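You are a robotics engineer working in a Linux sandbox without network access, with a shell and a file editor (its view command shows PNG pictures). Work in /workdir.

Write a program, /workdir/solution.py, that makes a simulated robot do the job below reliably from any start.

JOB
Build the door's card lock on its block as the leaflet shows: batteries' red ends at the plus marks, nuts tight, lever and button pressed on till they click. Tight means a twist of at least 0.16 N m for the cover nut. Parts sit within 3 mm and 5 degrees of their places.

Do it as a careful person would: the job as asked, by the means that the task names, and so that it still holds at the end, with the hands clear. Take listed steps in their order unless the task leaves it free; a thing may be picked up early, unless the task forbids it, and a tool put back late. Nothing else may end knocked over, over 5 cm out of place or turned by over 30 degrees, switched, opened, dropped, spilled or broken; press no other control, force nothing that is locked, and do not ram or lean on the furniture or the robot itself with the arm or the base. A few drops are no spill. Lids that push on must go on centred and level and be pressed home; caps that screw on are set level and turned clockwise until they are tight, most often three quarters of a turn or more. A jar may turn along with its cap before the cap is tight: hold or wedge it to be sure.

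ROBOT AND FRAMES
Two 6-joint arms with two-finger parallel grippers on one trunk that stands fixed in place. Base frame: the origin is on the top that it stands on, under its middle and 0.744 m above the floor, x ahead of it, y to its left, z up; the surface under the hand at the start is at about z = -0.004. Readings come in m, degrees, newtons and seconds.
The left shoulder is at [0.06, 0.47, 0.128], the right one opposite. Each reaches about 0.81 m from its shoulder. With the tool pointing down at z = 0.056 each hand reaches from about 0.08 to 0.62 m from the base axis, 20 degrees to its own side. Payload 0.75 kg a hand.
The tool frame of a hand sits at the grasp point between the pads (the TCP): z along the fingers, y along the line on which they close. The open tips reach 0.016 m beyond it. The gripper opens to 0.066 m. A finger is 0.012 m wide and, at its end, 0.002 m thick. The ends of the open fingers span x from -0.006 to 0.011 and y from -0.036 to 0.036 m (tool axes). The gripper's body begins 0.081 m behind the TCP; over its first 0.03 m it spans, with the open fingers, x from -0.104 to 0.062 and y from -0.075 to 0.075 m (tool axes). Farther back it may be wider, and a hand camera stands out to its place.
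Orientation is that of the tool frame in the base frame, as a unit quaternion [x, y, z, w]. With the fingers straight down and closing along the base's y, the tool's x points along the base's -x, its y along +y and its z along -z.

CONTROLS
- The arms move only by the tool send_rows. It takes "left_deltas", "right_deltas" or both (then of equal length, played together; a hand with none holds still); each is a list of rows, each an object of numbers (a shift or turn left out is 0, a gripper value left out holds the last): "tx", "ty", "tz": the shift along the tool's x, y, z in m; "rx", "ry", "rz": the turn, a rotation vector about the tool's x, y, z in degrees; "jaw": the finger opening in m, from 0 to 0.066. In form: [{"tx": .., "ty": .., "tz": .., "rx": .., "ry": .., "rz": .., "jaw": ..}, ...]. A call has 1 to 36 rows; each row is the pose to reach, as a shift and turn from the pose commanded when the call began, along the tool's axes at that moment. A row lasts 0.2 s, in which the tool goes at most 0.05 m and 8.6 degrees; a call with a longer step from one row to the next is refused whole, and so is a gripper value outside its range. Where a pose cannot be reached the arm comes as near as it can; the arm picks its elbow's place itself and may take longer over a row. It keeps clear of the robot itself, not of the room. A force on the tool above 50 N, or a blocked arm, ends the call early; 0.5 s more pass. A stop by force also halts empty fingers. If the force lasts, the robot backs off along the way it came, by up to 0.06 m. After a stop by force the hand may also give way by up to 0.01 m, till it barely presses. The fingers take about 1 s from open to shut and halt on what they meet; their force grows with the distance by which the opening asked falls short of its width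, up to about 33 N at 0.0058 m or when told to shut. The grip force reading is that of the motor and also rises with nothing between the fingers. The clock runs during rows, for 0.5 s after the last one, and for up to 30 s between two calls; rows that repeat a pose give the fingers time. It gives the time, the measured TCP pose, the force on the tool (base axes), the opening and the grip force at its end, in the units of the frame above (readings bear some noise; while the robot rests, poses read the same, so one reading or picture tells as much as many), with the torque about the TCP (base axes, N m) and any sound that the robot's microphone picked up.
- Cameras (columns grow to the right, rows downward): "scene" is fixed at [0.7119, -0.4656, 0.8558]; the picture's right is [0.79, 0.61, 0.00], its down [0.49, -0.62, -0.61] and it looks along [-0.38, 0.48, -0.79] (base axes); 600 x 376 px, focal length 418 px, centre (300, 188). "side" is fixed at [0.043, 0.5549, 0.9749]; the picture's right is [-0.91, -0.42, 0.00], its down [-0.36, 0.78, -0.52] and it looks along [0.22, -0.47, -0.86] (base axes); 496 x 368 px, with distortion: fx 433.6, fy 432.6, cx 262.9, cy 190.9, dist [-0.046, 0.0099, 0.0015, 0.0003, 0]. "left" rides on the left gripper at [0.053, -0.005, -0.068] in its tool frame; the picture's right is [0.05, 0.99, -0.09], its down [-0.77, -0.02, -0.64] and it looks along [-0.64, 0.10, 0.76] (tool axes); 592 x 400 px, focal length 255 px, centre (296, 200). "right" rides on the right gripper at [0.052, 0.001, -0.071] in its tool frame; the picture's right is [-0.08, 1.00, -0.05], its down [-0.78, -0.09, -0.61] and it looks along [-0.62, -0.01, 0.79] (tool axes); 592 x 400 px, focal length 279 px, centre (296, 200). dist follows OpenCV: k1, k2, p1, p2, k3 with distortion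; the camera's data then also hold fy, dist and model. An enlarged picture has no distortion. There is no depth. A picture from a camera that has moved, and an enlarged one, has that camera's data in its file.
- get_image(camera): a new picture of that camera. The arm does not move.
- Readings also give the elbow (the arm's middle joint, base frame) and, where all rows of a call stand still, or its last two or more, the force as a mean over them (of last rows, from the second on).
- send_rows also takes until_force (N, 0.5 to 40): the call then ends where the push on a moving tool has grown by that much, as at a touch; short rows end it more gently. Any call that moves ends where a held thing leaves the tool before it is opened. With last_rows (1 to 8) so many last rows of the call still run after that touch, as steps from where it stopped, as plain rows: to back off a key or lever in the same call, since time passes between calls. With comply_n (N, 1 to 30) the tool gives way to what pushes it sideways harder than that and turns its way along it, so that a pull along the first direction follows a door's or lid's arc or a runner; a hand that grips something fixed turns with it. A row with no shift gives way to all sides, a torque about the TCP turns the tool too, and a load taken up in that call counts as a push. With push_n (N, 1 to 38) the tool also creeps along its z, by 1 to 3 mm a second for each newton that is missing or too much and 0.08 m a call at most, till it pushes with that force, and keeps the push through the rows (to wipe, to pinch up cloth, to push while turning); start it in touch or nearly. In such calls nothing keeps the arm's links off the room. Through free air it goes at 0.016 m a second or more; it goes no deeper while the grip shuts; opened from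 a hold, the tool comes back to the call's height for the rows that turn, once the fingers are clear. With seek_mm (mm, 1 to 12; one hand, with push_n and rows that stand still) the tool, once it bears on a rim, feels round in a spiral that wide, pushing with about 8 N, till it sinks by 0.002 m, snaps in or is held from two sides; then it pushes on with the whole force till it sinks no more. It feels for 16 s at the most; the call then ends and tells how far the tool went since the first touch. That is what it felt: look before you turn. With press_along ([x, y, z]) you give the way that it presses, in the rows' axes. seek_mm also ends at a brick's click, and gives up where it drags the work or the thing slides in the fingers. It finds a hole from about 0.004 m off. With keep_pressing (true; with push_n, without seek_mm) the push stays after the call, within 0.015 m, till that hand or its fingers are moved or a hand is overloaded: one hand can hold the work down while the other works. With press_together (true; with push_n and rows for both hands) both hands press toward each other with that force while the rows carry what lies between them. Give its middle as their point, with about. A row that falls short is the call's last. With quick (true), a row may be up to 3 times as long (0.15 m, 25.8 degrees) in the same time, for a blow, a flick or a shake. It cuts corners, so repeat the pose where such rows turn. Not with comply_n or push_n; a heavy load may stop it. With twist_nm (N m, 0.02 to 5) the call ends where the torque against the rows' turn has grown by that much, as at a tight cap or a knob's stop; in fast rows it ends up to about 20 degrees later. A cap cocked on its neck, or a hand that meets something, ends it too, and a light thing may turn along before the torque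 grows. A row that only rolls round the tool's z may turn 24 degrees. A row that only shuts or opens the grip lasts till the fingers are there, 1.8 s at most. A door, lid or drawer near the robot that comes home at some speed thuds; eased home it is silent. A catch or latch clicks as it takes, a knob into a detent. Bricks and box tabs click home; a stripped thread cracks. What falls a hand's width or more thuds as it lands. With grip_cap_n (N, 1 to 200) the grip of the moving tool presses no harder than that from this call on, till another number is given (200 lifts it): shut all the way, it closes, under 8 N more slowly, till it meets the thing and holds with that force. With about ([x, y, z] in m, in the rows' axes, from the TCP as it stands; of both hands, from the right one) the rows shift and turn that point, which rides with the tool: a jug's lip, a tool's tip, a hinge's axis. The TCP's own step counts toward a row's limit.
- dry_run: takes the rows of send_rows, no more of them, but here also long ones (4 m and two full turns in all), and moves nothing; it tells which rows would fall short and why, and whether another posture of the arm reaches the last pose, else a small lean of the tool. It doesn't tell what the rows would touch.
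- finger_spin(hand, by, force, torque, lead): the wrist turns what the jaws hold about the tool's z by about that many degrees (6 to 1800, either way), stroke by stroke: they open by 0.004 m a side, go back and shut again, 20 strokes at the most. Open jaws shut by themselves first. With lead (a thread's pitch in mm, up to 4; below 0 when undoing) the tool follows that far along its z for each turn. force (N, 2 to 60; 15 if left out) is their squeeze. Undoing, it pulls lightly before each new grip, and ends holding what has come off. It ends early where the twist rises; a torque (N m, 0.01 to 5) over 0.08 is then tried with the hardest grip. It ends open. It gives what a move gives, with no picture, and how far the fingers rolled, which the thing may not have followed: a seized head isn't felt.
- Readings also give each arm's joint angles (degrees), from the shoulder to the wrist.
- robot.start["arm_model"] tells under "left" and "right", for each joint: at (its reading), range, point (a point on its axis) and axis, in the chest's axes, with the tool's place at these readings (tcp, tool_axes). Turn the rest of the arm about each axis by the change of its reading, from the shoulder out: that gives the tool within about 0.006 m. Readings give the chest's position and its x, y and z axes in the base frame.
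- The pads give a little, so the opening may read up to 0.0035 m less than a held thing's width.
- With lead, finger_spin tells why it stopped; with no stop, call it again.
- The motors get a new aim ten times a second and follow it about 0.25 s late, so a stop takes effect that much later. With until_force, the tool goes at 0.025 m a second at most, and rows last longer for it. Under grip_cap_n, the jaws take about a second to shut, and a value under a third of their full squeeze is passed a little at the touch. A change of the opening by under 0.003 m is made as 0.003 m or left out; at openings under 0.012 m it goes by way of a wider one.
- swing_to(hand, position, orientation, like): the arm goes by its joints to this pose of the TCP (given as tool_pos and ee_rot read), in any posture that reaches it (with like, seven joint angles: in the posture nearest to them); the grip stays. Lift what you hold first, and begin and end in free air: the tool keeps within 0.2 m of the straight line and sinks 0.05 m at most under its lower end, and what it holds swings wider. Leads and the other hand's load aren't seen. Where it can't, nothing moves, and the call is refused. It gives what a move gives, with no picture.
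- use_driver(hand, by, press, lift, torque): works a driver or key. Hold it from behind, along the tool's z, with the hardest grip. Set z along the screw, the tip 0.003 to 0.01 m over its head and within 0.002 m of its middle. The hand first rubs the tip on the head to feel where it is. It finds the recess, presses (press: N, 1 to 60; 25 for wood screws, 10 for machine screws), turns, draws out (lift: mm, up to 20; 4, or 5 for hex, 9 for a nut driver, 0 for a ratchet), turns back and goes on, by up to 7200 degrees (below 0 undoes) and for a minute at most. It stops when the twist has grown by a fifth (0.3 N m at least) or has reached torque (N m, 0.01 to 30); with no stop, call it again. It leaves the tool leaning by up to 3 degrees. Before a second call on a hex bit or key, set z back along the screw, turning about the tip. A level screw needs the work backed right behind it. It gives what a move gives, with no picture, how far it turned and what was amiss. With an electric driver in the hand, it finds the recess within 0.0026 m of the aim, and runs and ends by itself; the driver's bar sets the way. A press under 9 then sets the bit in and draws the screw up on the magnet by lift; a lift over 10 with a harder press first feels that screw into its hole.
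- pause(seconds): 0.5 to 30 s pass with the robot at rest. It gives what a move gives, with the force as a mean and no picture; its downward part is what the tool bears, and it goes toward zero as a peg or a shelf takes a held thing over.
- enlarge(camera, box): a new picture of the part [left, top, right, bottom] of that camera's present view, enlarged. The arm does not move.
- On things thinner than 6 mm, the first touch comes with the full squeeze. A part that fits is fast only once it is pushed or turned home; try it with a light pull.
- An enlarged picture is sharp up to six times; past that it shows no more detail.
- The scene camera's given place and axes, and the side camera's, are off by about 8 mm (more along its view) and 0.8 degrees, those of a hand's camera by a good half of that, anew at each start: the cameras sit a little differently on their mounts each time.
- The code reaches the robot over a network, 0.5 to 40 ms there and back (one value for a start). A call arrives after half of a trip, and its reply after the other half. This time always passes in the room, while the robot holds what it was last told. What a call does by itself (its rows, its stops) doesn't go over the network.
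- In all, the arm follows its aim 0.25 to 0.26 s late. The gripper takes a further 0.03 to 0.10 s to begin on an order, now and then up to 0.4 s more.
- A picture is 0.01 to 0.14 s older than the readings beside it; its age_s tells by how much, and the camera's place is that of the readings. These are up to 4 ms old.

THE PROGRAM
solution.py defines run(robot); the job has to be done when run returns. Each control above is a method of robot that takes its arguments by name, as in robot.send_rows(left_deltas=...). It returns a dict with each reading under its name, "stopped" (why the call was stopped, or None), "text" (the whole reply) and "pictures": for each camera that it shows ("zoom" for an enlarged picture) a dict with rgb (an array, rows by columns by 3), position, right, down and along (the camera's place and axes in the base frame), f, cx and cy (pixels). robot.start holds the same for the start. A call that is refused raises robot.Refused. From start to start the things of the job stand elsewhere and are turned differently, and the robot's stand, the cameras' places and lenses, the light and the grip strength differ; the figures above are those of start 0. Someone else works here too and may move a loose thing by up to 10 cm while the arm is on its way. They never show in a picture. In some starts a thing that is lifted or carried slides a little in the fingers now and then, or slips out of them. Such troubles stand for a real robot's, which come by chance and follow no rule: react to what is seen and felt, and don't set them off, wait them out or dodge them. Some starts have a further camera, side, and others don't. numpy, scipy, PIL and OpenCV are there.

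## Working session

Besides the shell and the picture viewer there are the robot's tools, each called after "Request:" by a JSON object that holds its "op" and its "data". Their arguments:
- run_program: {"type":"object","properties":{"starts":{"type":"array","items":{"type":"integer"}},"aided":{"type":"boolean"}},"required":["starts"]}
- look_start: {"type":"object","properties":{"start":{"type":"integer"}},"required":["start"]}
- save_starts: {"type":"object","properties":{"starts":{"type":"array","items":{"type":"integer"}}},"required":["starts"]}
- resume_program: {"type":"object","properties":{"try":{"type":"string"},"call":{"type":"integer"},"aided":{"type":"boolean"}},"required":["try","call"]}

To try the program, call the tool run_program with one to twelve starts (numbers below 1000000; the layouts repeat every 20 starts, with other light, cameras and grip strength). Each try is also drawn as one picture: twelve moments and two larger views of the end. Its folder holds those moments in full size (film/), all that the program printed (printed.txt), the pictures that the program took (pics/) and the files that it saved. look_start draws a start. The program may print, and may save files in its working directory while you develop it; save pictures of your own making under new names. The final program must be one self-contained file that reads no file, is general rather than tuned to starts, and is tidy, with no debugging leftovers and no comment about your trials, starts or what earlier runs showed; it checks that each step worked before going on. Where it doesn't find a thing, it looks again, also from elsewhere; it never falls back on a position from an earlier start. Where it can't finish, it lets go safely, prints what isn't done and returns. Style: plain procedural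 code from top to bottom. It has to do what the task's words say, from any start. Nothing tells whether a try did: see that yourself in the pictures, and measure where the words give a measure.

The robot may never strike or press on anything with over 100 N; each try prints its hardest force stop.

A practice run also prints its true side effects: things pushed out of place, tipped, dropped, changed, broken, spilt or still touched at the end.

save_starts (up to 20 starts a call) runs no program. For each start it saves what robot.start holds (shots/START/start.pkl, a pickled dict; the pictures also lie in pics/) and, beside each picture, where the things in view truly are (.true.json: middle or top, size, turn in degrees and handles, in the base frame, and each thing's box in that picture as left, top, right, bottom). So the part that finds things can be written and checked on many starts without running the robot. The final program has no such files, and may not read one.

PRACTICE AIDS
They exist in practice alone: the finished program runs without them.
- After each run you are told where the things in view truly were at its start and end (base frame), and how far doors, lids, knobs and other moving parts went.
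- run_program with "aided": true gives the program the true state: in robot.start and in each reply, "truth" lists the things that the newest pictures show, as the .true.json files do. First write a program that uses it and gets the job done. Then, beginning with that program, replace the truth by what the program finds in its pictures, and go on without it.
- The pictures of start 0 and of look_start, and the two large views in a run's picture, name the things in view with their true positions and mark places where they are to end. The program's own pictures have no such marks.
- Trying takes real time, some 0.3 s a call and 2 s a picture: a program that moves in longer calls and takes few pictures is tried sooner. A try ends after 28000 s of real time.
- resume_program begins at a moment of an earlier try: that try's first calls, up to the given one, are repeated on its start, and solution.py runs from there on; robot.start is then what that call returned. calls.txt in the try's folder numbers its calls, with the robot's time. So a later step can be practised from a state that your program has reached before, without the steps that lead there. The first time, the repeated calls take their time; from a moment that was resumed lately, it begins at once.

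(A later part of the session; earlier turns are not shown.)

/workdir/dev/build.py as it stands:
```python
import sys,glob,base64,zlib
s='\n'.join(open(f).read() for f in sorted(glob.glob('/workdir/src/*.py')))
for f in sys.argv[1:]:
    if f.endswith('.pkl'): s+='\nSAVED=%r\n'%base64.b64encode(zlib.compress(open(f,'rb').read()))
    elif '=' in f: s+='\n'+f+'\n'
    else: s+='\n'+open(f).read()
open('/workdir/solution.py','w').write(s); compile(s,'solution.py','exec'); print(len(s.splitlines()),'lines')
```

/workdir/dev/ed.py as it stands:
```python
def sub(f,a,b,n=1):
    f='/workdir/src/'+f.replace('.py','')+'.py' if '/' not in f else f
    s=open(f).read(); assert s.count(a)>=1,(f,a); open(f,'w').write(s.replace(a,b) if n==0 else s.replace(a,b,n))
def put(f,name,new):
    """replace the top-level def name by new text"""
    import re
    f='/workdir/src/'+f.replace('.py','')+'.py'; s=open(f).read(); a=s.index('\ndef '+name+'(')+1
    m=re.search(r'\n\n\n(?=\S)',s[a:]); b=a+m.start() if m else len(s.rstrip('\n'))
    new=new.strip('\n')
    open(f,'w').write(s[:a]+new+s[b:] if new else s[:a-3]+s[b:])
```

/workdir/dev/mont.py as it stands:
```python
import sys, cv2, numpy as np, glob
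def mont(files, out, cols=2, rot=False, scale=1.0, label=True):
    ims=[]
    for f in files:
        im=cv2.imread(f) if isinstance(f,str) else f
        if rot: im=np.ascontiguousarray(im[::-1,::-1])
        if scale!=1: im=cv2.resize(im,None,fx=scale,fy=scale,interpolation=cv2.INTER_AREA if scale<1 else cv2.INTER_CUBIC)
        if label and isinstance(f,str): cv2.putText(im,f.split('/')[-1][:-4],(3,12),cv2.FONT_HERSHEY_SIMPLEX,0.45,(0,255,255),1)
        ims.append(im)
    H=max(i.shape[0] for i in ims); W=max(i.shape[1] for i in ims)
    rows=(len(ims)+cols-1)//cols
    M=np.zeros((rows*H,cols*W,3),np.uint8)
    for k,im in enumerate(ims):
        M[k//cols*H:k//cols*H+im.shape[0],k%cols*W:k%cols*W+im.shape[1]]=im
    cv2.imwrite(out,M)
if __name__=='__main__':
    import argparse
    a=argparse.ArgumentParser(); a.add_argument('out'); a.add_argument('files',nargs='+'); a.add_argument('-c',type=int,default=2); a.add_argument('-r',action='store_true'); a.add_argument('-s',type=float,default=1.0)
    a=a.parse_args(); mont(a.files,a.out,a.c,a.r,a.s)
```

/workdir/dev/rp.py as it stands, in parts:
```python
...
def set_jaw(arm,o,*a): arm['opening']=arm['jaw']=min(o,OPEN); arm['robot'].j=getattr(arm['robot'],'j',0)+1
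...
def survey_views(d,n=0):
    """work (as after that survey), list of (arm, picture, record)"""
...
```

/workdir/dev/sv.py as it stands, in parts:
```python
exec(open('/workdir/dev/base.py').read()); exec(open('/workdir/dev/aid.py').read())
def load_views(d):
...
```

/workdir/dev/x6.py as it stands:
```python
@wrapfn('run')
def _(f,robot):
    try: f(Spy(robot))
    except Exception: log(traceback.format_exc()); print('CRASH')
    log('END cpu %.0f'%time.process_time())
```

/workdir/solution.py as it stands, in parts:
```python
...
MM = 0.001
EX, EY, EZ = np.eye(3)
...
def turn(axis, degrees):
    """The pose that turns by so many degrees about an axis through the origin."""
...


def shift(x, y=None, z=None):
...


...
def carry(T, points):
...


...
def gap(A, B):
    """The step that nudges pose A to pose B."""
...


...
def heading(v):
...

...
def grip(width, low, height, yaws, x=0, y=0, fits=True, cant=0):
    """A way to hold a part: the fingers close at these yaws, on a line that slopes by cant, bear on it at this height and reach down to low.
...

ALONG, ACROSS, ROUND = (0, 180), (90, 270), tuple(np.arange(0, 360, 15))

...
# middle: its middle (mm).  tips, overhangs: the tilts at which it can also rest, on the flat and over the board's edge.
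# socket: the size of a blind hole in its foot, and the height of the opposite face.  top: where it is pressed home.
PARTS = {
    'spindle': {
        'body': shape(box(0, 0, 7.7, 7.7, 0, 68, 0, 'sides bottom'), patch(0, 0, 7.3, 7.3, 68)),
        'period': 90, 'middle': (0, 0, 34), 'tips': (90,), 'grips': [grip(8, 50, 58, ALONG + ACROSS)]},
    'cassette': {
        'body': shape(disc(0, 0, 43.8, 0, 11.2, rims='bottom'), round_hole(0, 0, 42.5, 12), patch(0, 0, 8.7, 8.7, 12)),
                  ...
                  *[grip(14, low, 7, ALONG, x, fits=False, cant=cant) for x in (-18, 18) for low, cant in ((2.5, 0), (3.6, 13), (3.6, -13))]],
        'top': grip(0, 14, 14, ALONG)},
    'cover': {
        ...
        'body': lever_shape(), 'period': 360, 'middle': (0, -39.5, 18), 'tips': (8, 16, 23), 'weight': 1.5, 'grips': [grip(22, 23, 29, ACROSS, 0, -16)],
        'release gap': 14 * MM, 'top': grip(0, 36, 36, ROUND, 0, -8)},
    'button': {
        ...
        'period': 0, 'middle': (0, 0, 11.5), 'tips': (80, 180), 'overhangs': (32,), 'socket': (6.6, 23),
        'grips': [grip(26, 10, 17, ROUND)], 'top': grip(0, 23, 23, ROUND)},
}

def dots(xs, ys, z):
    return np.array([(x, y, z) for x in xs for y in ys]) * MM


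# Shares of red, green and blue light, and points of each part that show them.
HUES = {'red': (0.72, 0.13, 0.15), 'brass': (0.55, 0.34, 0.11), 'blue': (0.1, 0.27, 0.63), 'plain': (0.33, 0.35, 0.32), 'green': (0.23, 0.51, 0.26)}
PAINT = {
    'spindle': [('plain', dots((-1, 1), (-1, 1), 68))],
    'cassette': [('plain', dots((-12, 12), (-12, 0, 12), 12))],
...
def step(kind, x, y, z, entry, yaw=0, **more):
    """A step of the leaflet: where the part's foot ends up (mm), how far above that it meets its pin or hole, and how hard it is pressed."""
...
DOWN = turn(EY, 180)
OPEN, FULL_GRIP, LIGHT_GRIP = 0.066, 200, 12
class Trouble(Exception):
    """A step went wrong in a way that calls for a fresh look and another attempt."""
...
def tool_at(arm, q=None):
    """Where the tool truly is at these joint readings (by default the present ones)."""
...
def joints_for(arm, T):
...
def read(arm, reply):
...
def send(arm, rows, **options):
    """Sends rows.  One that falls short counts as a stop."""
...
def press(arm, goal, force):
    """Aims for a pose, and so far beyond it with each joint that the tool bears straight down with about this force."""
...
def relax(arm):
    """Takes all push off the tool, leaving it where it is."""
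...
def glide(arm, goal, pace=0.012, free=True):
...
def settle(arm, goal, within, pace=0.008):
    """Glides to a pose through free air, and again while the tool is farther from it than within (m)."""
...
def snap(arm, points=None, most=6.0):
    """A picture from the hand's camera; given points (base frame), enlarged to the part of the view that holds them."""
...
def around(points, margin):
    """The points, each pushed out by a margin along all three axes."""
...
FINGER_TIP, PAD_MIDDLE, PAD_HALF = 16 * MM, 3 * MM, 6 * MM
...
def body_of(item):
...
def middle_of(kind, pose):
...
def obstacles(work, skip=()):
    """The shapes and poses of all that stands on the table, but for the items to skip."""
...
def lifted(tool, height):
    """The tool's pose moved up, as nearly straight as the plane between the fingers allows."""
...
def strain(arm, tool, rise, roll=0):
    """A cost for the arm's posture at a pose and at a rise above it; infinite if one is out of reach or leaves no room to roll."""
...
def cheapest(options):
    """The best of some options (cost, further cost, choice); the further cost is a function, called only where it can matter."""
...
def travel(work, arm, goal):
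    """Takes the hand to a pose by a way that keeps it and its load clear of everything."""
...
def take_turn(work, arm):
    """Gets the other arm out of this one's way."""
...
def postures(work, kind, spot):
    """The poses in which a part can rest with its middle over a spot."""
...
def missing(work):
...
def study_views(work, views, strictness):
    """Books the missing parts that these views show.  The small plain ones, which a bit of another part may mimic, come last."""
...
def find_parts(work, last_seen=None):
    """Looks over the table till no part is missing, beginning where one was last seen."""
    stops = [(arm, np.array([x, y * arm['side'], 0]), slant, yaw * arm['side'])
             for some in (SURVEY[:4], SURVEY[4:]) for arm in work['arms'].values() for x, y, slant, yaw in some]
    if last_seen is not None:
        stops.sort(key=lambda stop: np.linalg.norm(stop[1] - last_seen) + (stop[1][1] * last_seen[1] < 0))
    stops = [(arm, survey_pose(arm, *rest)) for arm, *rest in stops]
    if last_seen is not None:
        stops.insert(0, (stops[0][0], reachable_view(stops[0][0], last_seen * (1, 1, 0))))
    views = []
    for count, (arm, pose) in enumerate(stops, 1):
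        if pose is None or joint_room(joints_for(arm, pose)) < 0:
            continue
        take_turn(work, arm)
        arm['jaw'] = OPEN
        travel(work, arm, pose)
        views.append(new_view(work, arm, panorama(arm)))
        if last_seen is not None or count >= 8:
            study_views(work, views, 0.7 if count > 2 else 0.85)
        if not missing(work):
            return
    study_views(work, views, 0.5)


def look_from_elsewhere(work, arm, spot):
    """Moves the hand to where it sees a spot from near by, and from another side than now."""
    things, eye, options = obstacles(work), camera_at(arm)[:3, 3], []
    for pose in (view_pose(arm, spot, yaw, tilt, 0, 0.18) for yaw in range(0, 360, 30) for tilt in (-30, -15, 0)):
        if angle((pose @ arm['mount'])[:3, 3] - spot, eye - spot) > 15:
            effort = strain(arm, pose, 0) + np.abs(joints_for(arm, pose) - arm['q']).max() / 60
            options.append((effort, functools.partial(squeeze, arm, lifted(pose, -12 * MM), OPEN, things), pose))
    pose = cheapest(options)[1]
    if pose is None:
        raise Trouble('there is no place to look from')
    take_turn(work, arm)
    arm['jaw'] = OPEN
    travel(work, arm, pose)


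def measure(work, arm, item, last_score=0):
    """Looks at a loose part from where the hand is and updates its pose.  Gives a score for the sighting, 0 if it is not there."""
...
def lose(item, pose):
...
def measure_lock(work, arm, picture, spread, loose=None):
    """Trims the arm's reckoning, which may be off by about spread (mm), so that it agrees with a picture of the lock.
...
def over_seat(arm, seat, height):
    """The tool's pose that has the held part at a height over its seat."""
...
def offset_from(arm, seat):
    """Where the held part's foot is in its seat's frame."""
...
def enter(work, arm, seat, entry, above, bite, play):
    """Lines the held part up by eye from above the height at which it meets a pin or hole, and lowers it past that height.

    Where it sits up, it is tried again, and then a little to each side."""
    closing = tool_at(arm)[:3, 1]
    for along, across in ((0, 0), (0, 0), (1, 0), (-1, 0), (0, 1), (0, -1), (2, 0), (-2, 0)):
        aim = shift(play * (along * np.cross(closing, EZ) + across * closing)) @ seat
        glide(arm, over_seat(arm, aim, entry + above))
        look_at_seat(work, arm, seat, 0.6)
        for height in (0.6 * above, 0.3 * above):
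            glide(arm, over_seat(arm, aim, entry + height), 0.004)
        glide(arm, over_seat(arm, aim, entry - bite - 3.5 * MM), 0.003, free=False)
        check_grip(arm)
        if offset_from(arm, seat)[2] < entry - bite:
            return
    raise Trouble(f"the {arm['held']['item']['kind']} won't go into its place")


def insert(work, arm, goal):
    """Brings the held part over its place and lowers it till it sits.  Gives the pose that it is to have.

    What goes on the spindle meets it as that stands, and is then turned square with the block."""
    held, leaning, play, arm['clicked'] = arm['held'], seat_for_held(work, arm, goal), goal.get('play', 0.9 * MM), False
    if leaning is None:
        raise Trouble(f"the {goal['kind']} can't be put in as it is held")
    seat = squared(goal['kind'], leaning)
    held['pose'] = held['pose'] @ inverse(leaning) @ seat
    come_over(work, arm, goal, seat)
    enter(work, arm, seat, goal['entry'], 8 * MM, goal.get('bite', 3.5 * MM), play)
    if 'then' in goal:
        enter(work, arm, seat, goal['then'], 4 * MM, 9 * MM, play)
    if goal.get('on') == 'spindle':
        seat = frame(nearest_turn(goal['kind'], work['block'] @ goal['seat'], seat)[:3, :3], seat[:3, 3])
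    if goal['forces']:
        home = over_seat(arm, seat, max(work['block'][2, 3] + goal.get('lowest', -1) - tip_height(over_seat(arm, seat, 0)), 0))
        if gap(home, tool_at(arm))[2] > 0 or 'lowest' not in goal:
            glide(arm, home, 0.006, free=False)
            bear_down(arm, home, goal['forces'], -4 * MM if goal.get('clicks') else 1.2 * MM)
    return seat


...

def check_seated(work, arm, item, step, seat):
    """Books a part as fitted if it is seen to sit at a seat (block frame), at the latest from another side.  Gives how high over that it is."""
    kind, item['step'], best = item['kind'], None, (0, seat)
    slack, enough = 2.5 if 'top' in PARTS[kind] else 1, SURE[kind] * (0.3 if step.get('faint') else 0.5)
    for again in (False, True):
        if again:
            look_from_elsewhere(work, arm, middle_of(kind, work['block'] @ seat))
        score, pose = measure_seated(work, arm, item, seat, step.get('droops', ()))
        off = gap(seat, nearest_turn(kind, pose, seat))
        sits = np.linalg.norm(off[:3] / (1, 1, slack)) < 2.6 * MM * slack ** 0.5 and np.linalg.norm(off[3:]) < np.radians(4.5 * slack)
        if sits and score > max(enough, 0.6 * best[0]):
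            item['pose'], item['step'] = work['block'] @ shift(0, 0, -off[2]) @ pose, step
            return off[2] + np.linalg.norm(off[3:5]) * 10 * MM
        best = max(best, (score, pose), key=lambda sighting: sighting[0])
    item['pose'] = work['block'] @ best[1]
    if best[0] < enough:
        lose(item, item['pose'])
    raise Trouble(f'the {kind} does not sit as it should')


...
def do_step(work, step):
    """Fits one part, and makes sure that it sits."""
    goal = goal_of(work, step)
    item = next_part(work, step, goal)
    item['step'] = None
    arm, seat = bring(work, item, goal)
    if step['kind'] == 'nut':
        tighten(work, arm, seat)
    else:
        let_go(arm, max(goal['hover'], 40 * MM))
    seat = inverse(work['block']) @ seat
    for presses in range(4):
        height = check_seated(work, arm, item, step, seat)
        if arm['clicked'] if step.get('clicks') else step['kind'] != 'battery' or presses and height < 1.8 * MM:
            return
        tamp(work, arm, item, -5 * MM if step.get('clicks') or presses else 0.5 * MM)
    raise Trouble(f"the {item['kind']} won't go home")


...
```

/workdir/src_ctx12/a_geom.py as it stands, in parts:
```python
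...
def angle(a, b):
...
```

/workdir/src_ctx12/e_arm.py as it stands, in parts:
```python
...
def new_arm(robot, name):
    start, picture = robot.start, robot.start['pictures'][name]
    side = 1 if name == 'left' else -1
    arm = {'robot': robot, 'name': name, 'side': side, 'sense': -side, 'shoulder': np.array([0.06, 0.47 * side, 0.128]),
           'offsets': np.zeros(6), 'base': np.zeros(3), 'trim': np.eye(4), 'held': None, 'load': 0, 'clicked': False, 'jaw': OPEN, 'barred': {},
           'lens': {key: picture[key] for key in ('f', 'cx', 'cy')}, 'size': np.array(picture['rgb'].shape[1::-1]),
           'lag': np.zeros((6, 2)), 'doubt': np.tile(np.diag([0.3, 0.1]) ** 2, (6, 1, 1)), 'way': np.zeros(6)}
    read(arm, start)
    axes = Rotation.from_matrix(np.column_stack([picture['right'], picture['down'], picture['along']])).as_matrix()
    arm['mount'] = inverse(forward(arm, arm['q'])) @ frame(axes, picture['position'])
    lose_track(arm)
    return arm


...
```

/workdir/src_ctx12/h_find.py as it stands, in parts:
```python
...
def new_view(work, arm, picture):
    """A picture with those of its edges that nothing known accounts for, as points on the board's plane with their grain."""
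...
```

```bash
cd /workdir && cat > /tmp/e.py <<'E'
exec(open('/workdir/dev/ed.py').read())
sub('d_parts',"HUES = {'red': (0.72, 0.13, 0.15), 'brass': (0.55, 0.34, 0.11), 'blue': (0.1, 0.27, 0.63), 'plain': (0.33, 0.35, 0.32), 'green': (0.23, 0.51, 0.26)}",
 "HUES = {'red': (0.6, 0.15, 0.25), 'brass': (0.52, 0.4, 0.08), 'blue': (0.15, 0.29, 0.56), 'plain': (0.35, 0.31, 0.34), 'green': (0.23, 0.51, 0.26)}")
sub('d_parts',"'top': grip(0, 14, 14, ALONG)}","'top': (dots((0, -16, 16), (0,), 14), ALONG)}")
sub('d_parts',"'top': grip(0, 36, 36, ROUND, 0, -8)}","'top': (dots((0,), (-2, 2), 36), ROUND)}")
sub('d_parts',"'top': grip(0, 23, 23, ROUND)}","'top': (dots((0,), (0,), 23), ROUND)}")
sub('d_parts',"top: where it is pressed home.","top: the spots and yaws at which it is pressed home.")
sub('d_parts','''def dots(xs, ys, z):
    return np.array([(x, y, z) for x in xs for y in ys]) * MM


''','')
sub('d_parts','''ALONG, ACROSS, ROUND =''','''def dots(xs, ys, z):
    return np.array([(x, y, z) for x in xs for y in ys]) * MM


ALONG, ACROSS, ROUND =''')
sub('d_parts','''}


# Shares of red''','''}

# Shares of red''')
sub('i_work','''        for height in (0.6 * above, 0.3 * above):
            glide(arm, over_seat(arm, aim, entry + height), 0.004)
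''','''        for shares in ((0.6, 0.3), (1, 0.6, 0.3), (1, 0.6, 0.3)):
            for share in shares:
                glide(arm, over_seat(arm, aim, entry + share * above), 0.004)
            if np.linalg.norm(offset_from(arm, aim)[:2]) < 1.4 * play:
                break
''')
put('i_work','bear_down','''
def bear_down(arm, goal, forces, within, most=39):
    """Presses harder and harder, till something clicks, the tool is within so much of a pose's height or the force reads most, and eases off.

    Gives how high over that pose the tool was at the hardest."""
    def push(force):
        return press(arm, shift(0, 0, min(gap(goal, tool_at(arm))[2], 0)) @ goal, force + arm['load'])['stopped']

    for force in forces:
        stopped, height = push(force), gap(goal, tool_at(arm))[2]
        if stopped or arm['clicked'] or np.linalg.norm(arm['force']) > most or height < within:
            break
    if arm['clicked']:
        send(arm, [{'tz': 0}] * 15)
        push(2.5 - arm['load'])
    else:
        relax(arm)
    return height
''')
put('i_work','tamp','''
def pressing_poses(work, item):
    """The handiest arm for pressing on a part that is on the lock, and its tool's poses with the fingertips on each spot, once that is home."""
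    (spots, yaws), options = PARTS[item['kind']]['top'], []
    things = obstacles(work, [other for other in work['items'] if other['kind'] in (item['kind'], 'holder')])
    spots = np.c_[carry(item['pose'], spots)[:, :2], carry(work['block'] @ item['step']['seat'], spots)[:, 2]]
    for arm, yaw, tilt in itertools.product(work['arms'].values(), yaws, range(-24, 25, 8)):
        facing = turn(EZ, heading(item['pose'][:3, 0]) + yaw) @ turn(EY, tilt) @ DOWN @ shift(5 * MM * np.sign(tilt) - PAD_MIDDLE, 0, -FINGER_TIP)
        poses = [shift(spot) @ facing for spot in spots]
        effort = max(strain(arm, pose, 35 * MM) for pose in poses) + np.abs(joints_for(arm, poses[0]) - arm['q']).max() / 200 + 2 * arm['parked']
        options.append((effort, functools.partial(squeeze, arm, poses[0], 3 * MM, things), (arm, poses)))
    choice = cheapest(options)[1]
    if choice is None:
        raise Trouble(f"the {item['kind']} can't be pressed")
    return choice


def tamp(work, item, most):
    """Presses a part home with the nearly shut fingertips, spot by spot, till the force reads most.

    Gives the arm that did it, and whether the part clicked or, if it is not one that clicks, was felt to be down at both ends."""
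    (arm, poses), clicks, heights = pressing_poses(work, item), item['step'].get('clicks'), []
    take_turn(work, arm)
    set_jaw(arm, 3 * MM)
    travel(work, arm, shift(0, 0, 25 * MM) @ poses[0])
    measure_lock(work, arm, snap(arm, around(item['pose'][:3, 3], 60 * MM)), 2)
    for goal in poses:
        settle(arm, shift(0, 0, 12 * MM) @ goal, 1.2 * MM)
        arm['clicked'] = False
        glide(arm, shift(0, 0, 1 * MM) @ goal, 0.004, free=False)
        heights.append(bear_down(arm, goal, (8, 16, 23, 29, 34, 38, 42)[bool(heights):], -5 * MM if clicks else 0.5 * MM, most))
        glide(arm, shift(0, 0, 12 * MM) @ goal, 0.005, free=False)
        if clicks and arm['clicked']:
            break
    arm['jaw'] = OPEN
    glide(arm, lifted(poses[0], 35 * MM))
    return arm, arm['clicked'] if clicks else max(heights[1:]) < 2 * MM
''')
sub('i_work','''at the latest from another side.  Gives how high over that it is."""''','''at the latest from another side."""''')
sub('i_work','''            return off[2] + np.linalg.norm(off[3:5]) * 10 * MM
''','''            return
''')
sub('i_work','''    for presses in range(4):
        height = check_seated(work, arm, item, step, seat)
        if arm['clicked'] if step.get('clicks') else step['kind'] != 'battery' or presses and height < 1.8 * MM:
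            return
        tamp(work, arm, item, -5 * MM if step.get('clicks') or presses else 0.5 * MM)
    raise''','''    check_seated(work, arm, item, step, seat)
    if 'top' not in PARTS[step['kind']] or step.get('clicks') and arm['clicked']:
        return
    for most in (39, 43, 46):
        arm, home = tamp(work, item, most)
        check_seated(work, arm, item, step, seat)
        if home:
            return
    raise''')
sub('h_find','''        if not missing(work):
            return
    study_views(work, views, 0.5)
''','''        if not missing(work):
            return
    for item in missing(work):
        look_among_others(work, item)
    study_views(work, views, 0.5)


def look_among_others(work, item):
    """Looks closely at each loose part of a like size, since a missing one may have been taken for it, and books what is truly there."""
    for other in work['items']:
        if other['pose'] is None or other['step'] or other['kind'] == item['kind'] or not 0.7 < body_of(other)['radius'] / body_of(item)['radius'] < 1.4:
            continue
        arm, spot = work['arms']['left' if other['pose'][1, 3] > 0 else 'right'], middle_of(other['kind'], other['pose'])
        with contextlib.suppress(Trouble):
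            look_from_elsewhere(work, arm, spot)
            score, pose = measure(work, arm, other), other['pose']
            other['pose'], item['pose'] = None, postures(work, item['kind'], spot)[0]
            if measure(work, arm, item) > score:
                return lose(other, pose)
            other['pose'], item['pose'] = pose, None
''')
E
python3 /tmp/e.py && python3 dev/build.py && python3 - <<'E'
exec(open('/workdir/solution.py').read())
print({k:round(p['body']['radius']*1000) for k,p in PARTS.items()})
E
cat dev/rp.py; grep -n "parked" src/*.py
```

```text
2182 lines
{'spindle': 34, 'cassette': 23, 'bush': 14, 'wheel': 17, 'motor': 25, 'circuit': 31, 'holder': 40, 'battery': 25, 'cover': 155, 'nut': 13, 'lever': 63, 'button': 16}
exec(open('/workdir/dev/base.py').read())
from PIL import Image
def snaps(d):
    out={}
    with open(d+'/snaps.pkl','rb') as f:
        while True:
            try: s=pickle.load(f); out[s['call']]=s
            except EOFError: return out
class Stub:
    def __init__(s,arm): s.arm=arm; s.n=0
    def dry_run(s,**k):
        rows=list(k.values())[0]; r=rows[-1]; s.n+=1
        T=shift(-s.arm['shoulder']*(1,1,0))@forward(s.arm,s.arm['command'])@frame(Rotation.from_rotvec([r['rx'],r['ry'],r['rz']],degrees=True).as_matrix(),(r['tx'],r['ty'],r['tz']))
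        a=np.array([[21,55,-56,145],[-8,45,-67,162],[156,-30,-99,46],[-176,-59,-95,66],[2,34,-13,153.]]); a[[0,1,4],1]-=(66-s.arm['opening']*1000)*np.array([.3,.4,.5]); W=carry(T,np.vstack([a[:,:3],a[:,:3]*(1,-1,1)])/1000)*1000
        return {'text':'row %d (x)'%len(rows) if (np.hypot(W[:,0],W[:,1])+.318*W[:,2]-np.tile(a[:,3],2)).min()<5 else 'ok'}
def set_jaw(arm,o,*a): arm['opening']=arm['jaw']=min(o,OPEN); arm['robot'].j=getattr(arm['robot'],'j',0)+1
def relink(work):
    work.setdefault('failed holds',[])
    for a in work['arms'].values(): a['robot']=Stub(a); a['barred']={}
    for i in work['items']:
        if i['step']: i['step']=next(s for s in STEPS if s['kind']==i['kind'] and np.allclose(s['seat'][:2,3],i['step']['seat'][:2,3],atol=0.003))
    return work
def load_snap(d,call,S=None):
    """work, arm, picture; snap() is replaced so that it gives that picture"""
    import copy
    s=copy.deepcopy((S or snaps(d))[call]); files=sorted(glob.glob(d+'/pics/*.png'),key=lambda f:int(f.split('/')[-1].split('_')[0]))
    files=[f for f in files if not f.split('/')[-1].startswith('000_')]
    pic=prepare(dict(rgb=np.array(Image.open(files[s['npic']-1]).convert('RGB')),f=s['f'],cx=s['centre'][0]+.5,cy=s['centre'][1]+.5))
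    globals()['snap']=lambda *a,**k: pic
    return relink(s['work']),s['work']['arms'][s['arm']],pic
def mmdeg(g): return np.r_[g[:3]*1000,np.degrees(g[3:])]
def collect(dirs,kind,tags='mhc'):
    """[pictures, pose (camera frame, after the program's own fit), screens, info]"""
    out=[]
    for d in dirs:
        S=snaps(d); calls=sorted(S)
        for f in sorted(glob.glob(d+f'/o*_[{tags}]_{kind}.jpg')):
            n=f.split('/')[-1]; call,tag=int(n[1:5]),n[6]
            if call not in S or call==calls[-1]: continue
            work,arm,pic=load_snap(d,call,S); eye=inverse(camera_at(arm))
            if tag=='h':
                try: measure_held(arm,pic)
                except Trouble: continue
                out.append([[pic],inverse(arm['mount'])@arm['held']['pose'],[finger_screen(arm)],dict(name=d[-7:]+n,arm=arm,tag=tag)])
            else:
                c=[i for i in work['items'] if i['kind']==kind and i['pose'] is not None]
                if not c: continue
                item=min(c,key=lambda i:np.linalg.norm(i['pose'][:3,3]-tool_at(arm)[:3,3]))
                if measure(work,arm,item): out.append([[pic],eye@item['pose'],screens_for(work,arm,item['pose'][:3,3],[item]),dict(name=d[-7:]+n,arm=arm,tag=tag,work=work)])
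    return out
def survey_views(d,n=0):
    """work (as after that survey), list of (arm, picture, record)"""
    f=sorted(glob.glob(d+'/views_*.pkl'),key=lambda f:int(f.split('_')[-1][:-4]))[n]; call=int(f.split('_')[-1][:-4])
    st=min(glob.glob(d+'/state_*.pkl'),key=lambda f:abs(int(f.split('_')[-2])-call)); work=relink(pickle.load(open(st,'rb'))); out=[]
    for v in pickle.load(open(f,'rb')):
        arm=dict(work['arms'][v['arm']],q=v['q'],trim=np.eye(4),opening=OPEN)
        out.append((arm,prepare(dict(rgb=cv2.imread(d+'/'+v['file'])[...,::-1],f=v['f'],cx=v['centre'][0]+.5,cy=v['centre'][1]+.5)),v))
    return work,out
src/g_plan.py:264:    arm['parked'] = False
src/g_plan.py:272:    if not arm.get('parked'):
src/g_plan.py:274:        arm['parked'] = True
src/i_work.py:293:        effort = max(strain(arm, pose, 35 * MM) for pose in poses) + np.abs(joints_for(arm, poses[0]) - arm['q']).max() / 200 + 2 * arm['parked']
src/j_start.py:22:    arm['parked'] = False
```

```bash
cd /workdir && cat > /tmp/e.py <<'E'
exec(open('/workdir/dev/ed.py').read())
sub('i_work','-5 * MM if clicks else 0.5 * MM, most','-5 * MM if clicks else 0.8 * MM, most')
sub('i_work','else max(heights[1:]) < 2 * MM','else all(-3.5 * MM < height < 2 * MM for height in heights[1:])')
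sub('i_work','(39, 43, 46)','(36, 41, 46, 46)')
sub('e_arm',"'clicked': False, 'jaw': OPEN, 'barred': {},","'clicked': False, 'parked': False, 'jaw': OPEN,")
sub('e_arm',"'way': np.zeros(6)}","'way': np.zeros(6), 'barred': {}}")
sub('g_plan',"arm.get('parked')","arm['parked']")
sub('j_start',"    arm['parked'] = False\n","")
E
python3 /tmp/e.py && python3 dev/build.py dev/hooks.py dev/x6.py ATTEMPTS=6; ls -t dev | head -40; grep -l study_views dev/*.py; cat dev/base.py; df -h /workdir | tail -1
```

```text
2320 lines
hu2.py
bt.py
hu.py
t7.py
x8.py
e1.py
x7.py
clk.py
t6.py
t5.py
rel.py
mc.py
hooks.py
t4.py
pl.py
t2.py
t3.py
t1.py
tw.py
rp.py
x9.py
ed.py
plot.py
x4.py
b2.py
b1.py
st.py
lg.sh
x6.py
d1.py
d1.sh
l6.py
l5.py
l4.py
l3.py
l1.py
l2.py
sv.py
x5.py
base.py
dev/d1.py
import sys, pickle, json, glob, time
sys.path.insert(0,'/workdir/dev')
for _f in sorted(glob.glob('/workdir/src/[a-y]_*.py')): exec(compile(open(_f).read(),_f,'exec'))
from mont import mont
np.set_printoptions(precision=2,suppress=True,linewidth=200)
def campose(p): 
    R=np.stack([p['right'],p['down'],p['along']],1); u,_,v=np.linalg.svd(R); return frame(u@v,p['position'])
def overlay(pic, items, screens=(), scale=1.0, rot=True):
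    im=cv2.cvtColor(pic['rgb'],cv2.COLOR_RGB2BGR); im=cv2.resize(im,None,fx=scale,fy=scale,interpolation=cv2.INTER_CUBIC)
    cols=[(255,0,255),(0,255,255),(255,255,0),(0,128,255),(0,255,0)]
    for k,(body,pose) in enumerate(items):
        P,A,_=seen_edges(body,pose,screens); P=carry(pose,P); at=(project(pic,P)+0.5)*scale-0.5
        for u,z in zip(at,P[:,2]):
            if z>0 and np.abs(u).max()<5000: cv2.circle(im,(int(round(u[0]*16)),int(round(u[1]*16))),12,cols[k%5],-1,cv2.LINE_AA,4)
    return np.ascontiguousarray(im[::-1,::-1]) if rot else im
def rectify(pic,pose,x0,x1,y0,y1,z,res):
    xs=np.arange(x0,x1,res); ys=np.arange(y1,y0,-res); X,Y=np.meshgrid(xs,ys)
    P=carry(pose,np.stack([X,Y,0*X+z],-1)*MM); 
    u=project(pic,P).astype(np.float32)
    return cv2.remap(cv2.cvtColor(pic['rgb'],cv2.COLOR_RGB2BGR),u[...,0],u[...,1],cv2.INTER_CUBIC)
def grid(im,x0,x1,y0,y1,res,step):
    im=im.copy()
    for x in np.arange(np.ceil(x0/step)*step,x1,step):
        u=int(round((x-x0)/res)); im[:,u:u+1]=(im[:,u:u+1]*0.6+np.array([255,0,0])*0.4).astype(np.uint8); cv2.putText(im,f'{x:g}',(u+1,10),0,0.33,(0,0,255),1)
    for y in np.arange(np.ceil(y0/step)*step,y1,step):
        v=int(round((y1-y)/res)); im[v:v+1]=(im[v:v+1]*0.6+np.array([255,0,0])*0.4).astype(np.uint8); cv2.putText(im,f'{y:g}',(0,v-1),0,0.33,(0,0,255),1)
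    return im
def calibrate(make, P, free, views, rounds=(1.0,0.6,0.35,0.25,0.2), verbose=True):
    """views: list of [pictures, pose, screens]"""
    P=dict(P)
    for width in rounds:
        width*=MM
        body=make(P); H=np.eye(len(free))/2.0**2; g=np.zeros(len(free)); sc=[]
        alts=[]
        for k in free:
            Q=dict(P); Q[k]+=0.01; b=make(Q)
            if len(b['edges'])!=len(body['edges']): Q[k]-=0.02; alts.append((make(Q),-0.01))
            else: alts.append((b,0.01))
        for v in views:
            pr,ex=(v[3]['prior'],v[3]['expected']) if isinstance(v[3],dict) and 'prior' in v[3] else (stiffness(20,20,20,20),v[1])
            v[1],s,_=fit(v[0],body,v[1],v[2],reach=3*width,prior=pr,expected=ex); sc.append(s)
            m=match_edges(v[0],body,v[1],v[2],2.5*width)
            if m is None or s<0.2: continue
            d,w,J=misfit(m,v[1],width); eye=inverse(v[1])[:3,3]; p0=outline(body,eye)[0][m[5]]
            A=np.stack([(((outline(b,eye)[0][m[5]]-p0)@v[1][:3,:3].T)*J[:,:3]).sum(1)/e for b,e in alts],1)
            W=w/(2*m[4])**2
            JJ=(J.T*W)@J+pr; JA=(J.T*W)@A
            H+=(A.T*W)@A-JA.T@np.linalg.solve(JJ,JA); g+=(A.T*W)@d-JA.T@np.linalg.solve(JJ,(J.T*W)@d-pr@gap(v[1],ex))
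        st=-np.linalg.solve(H,g)
        for k,x in zip(free,st): P[k]+=float(x)
    if verbose:
        sd=np.sqrt(np.diag(np.linalg.inv(H)))
        print('share',np.round(np.percentile(sc,[0,25,50,100]),2),len(sc),' '.join(f'{k}={P[k]:.2f}({s:.2f})' for k,s in zip(free,sd)))
    return P
def old_finger_screen(cam_in_tool, opening=0.066):
    pcs=[]
    for s in (1,-1):
        o=opening/2
        N=np.array([[0,-s,0,-o+0.006],[0,0,1,0.021],[0,0,-1,0.09],[1,0,0.17,0.014],[-1,0,0.17,0.014],[0,s,0.75,o+0.022]])
        pcs.append({'edges':np.zeros((0,13)),'planes':N,'slack':0})
    return [(shape(*pcs),inverse(cam_in_tool),0)]
def toolpose(r,h): return frame(Rotation.from_quat(r[h+'_ee_rot']).as_matrix(),r[h+'_tool_pos'])
from PIL import Image
def load_pic(path):
    j=json.load(open(path.replace('.png','.json'))); j['rgb']=np.array(Image.open(path).convert('RGB')); return prepare(j)
def mmdeg(g): return np.r_[g[:3]*1000,np.degrees(g[3:])]
def load_state(path): return pickle.load(open(path,'rb'))
/dev/vda        252G  7.0G   75G   9% /
```

```bash
cd /workdir && cat dev/d1.py dev/d1.sh
```

```text
exec(open('/workdir/dev/sv.py').read())
_id=identify; CALLS=[]
def identify(work,view,point,kinds):
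    r=_id(work,view,point,kinds); CALLS.append((0,r)); return r
for d in DIRS:
    if len(sys.argv)>1 and d[-2:] not in sys.argv[1:]: continue
    work,V,T=load_views(d); b=[t for t in T if t['name']=='lock block'][0]; CALLS.clear()
    X=work['block']@inverse(shift(*b['centre'][:2],work['block'][2,3])@turn(EZ,b['yaw']))
    TT=[(KINDS[t['name']],carry(X,t['centre']),t) for t in T if t['name'] in KINDS]
    work['items']=[{'kind':s['kind'],'pose':None,'step':None} for s in STEPS]
    t0=time.process_time(); V=[v for a in('left','right') for v in [v for v in V if v['tag']=='pan' and v['arm']==a][:4]]
    views=[new_view(work,v['a'],v['pic']) for v in V]; study_views(work,views,0.7)
    def true(k,p):
        m=middle_of(k,p); i=min(range(len(TT)),key=lambda i:np.linalg.norm((TT[i][1]-m)[:2])+(TT[i][0]!=k))
        return TT[i][2] if TT[i][0]==k and np.linalg.norm((TT[i][1]-m)[:2])<0.012 else None
    good,bad=[],[]; crowd={id(r):c for c,r in CALLS}
    for v,w in zip(V,views):
        S=[s for s in w.get('sightings',[]) if s[0]>0.1]; eye=inverse(v['camera']); im=overlay(v['pic'],[(PARTS[k]['body'],eye@p) for s,k,p in S],[],rot=False)
        for u in project(v['pic'],carry(eye,w['points'][w['stray']])): im[int(u[1])%400,int(u[0])%1184]=(0,0,255)
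        for r in S:
            s,k,p=r; u=project(v['pic'],carry(eye,middle_of(k,p))); cv2.putText(im,'%s %.2f'%(k,s),(int(u[0])-30,int(u[1])-22),0,.45,(255,255,255),1); t=true(k,p)
            if t:
                dt,dy=angle(p[:3,2],EZ)-(t['tilt'] if k!='battery' else 0),wrap(heading(p[:3,0])-t['yaw'],PARTS[k]['period'] or 1)
                good.append('%s %.2f'%(k[:4],s)+(' TILT%d'%dt if abs(dt)>6 else '')+(' YAW%d'%dy if abs(dy)>8 else ''))
            elif s>0.15: bad.append('%s:%s %.2f'%(v['file'][:3],k[:4],s))
        cv2.imwrite(f'/workdir/v/d{d[-2:]}_{v["file"][:3]}.jpg',im)
    print(d[-2:],'cpu %.0f'%(time.process_time()-t0),len(CALLS),'MISSING',[i['kind'] for i in missing(work)],'FALSE',', '.join(bad[:12])); print('    ',', '.join(sorted(good)),flush=True)
export OMP_NUM_THREADS=1 OPENBLAS_NUM_THREADS=1; (timeout 570 python3 dev/d1.py 40 41 43 45 > /tmp/a.txt 2>&1 & timeout 570 python3 dev/d1.py 46 50 56 59 > /tmp/b.txt 2>&1; wait); cat /tmp/a.txt /tmp/b.txt | cut -c1-600
```

```bash
cd /workdir && cat > dev/d2.py <<'E'
exec(open('/workdir/dev/rp.py').read())
for d in sys.argv[1:]:
    work,V=survey_views(d); old=[(i['kind'],i['pose']) for i in work['items']]
    for i in work['items']: i['pose']=None
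    t=time.process_time(); views=[new_view(work,a,p) for a,p,v in V[:8]]; study_views(work,views,0.7); out=[]
    sc={id(p):s for v in views for s,k,p in v['sightings']}
    for i in work['items']:
        if i['pose'] is None: out.append(i['kind']+' NONE'); continue
        e=min([(np.linalg.norm(middle_of(k,p)-middle_of(k,i['pose']))*1000,angle(p[:3,2],i['pose'][:3,2])) for k,p in old if k==i['kind'] and p is not None],default=(999,0))
        if e[0]>6 or e[1]>25: out.append('%s differs %.0f %.0f s%.2f'%(i['kind'],*e,sc.get(id(i['pose']),1)))
    print(d[5:],len(V),'cpu %.0f'%(time.process_time()-t),out,flush=True)
E
export OMP_NUM_THREADS=1 OPENBLAS_NUM_THREADS=1; (timeout 570 python3 dev/d2.py runs/049_start12? runs/049_start13? > /tmp/a.txt 2>&1 & timeout 570 python3 dev/d2.py runs/043_start1?? > /tmp/b.txt 2>&1; wait); cat /tmp/a.txt /tmp/b.txt | cut -c1-300
```

```text
049_start121 14 cpu 24 []
049_start122 16 cpu 23 ['bush differs 999 0 s0.68', 'nut NONE', 'button NONE']
049_start123 8 cpu 21 []
049_start126 8 cpu 25 []
049_start128 8 cpu 20 []
049_start130 8 cpu 26 []
049_start131 12 cpu 27 ['cassette NONE', 'bush NONE']
049_start132 8 cpu 22 []
049_start133 11 cpu 21 ['motor NONE']
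049_start134 8 cpu 28 []
049_start135 16 cpu 28 ['battery NONE']
049_start136 8 cpu 18 []
043_start108 8 cpu 30 []
043_start110 8 cpu 23 []
043_start111 8 cpu 27 []
043_start112 8 cpu 24 []
043_start113 11 cpu 20 ['motor NONE']
043_start114 8 cpu 33 []
043_start115 16 cpu 19 ['battery NONE']
043_start117 8 cpu 19 []
043_start118 8 cpu 24 []
043_start119 8 cpu 24 []
043_start120 8 cpu 24 []
043_start124 16 cpu 26 ['nut NONE']
```

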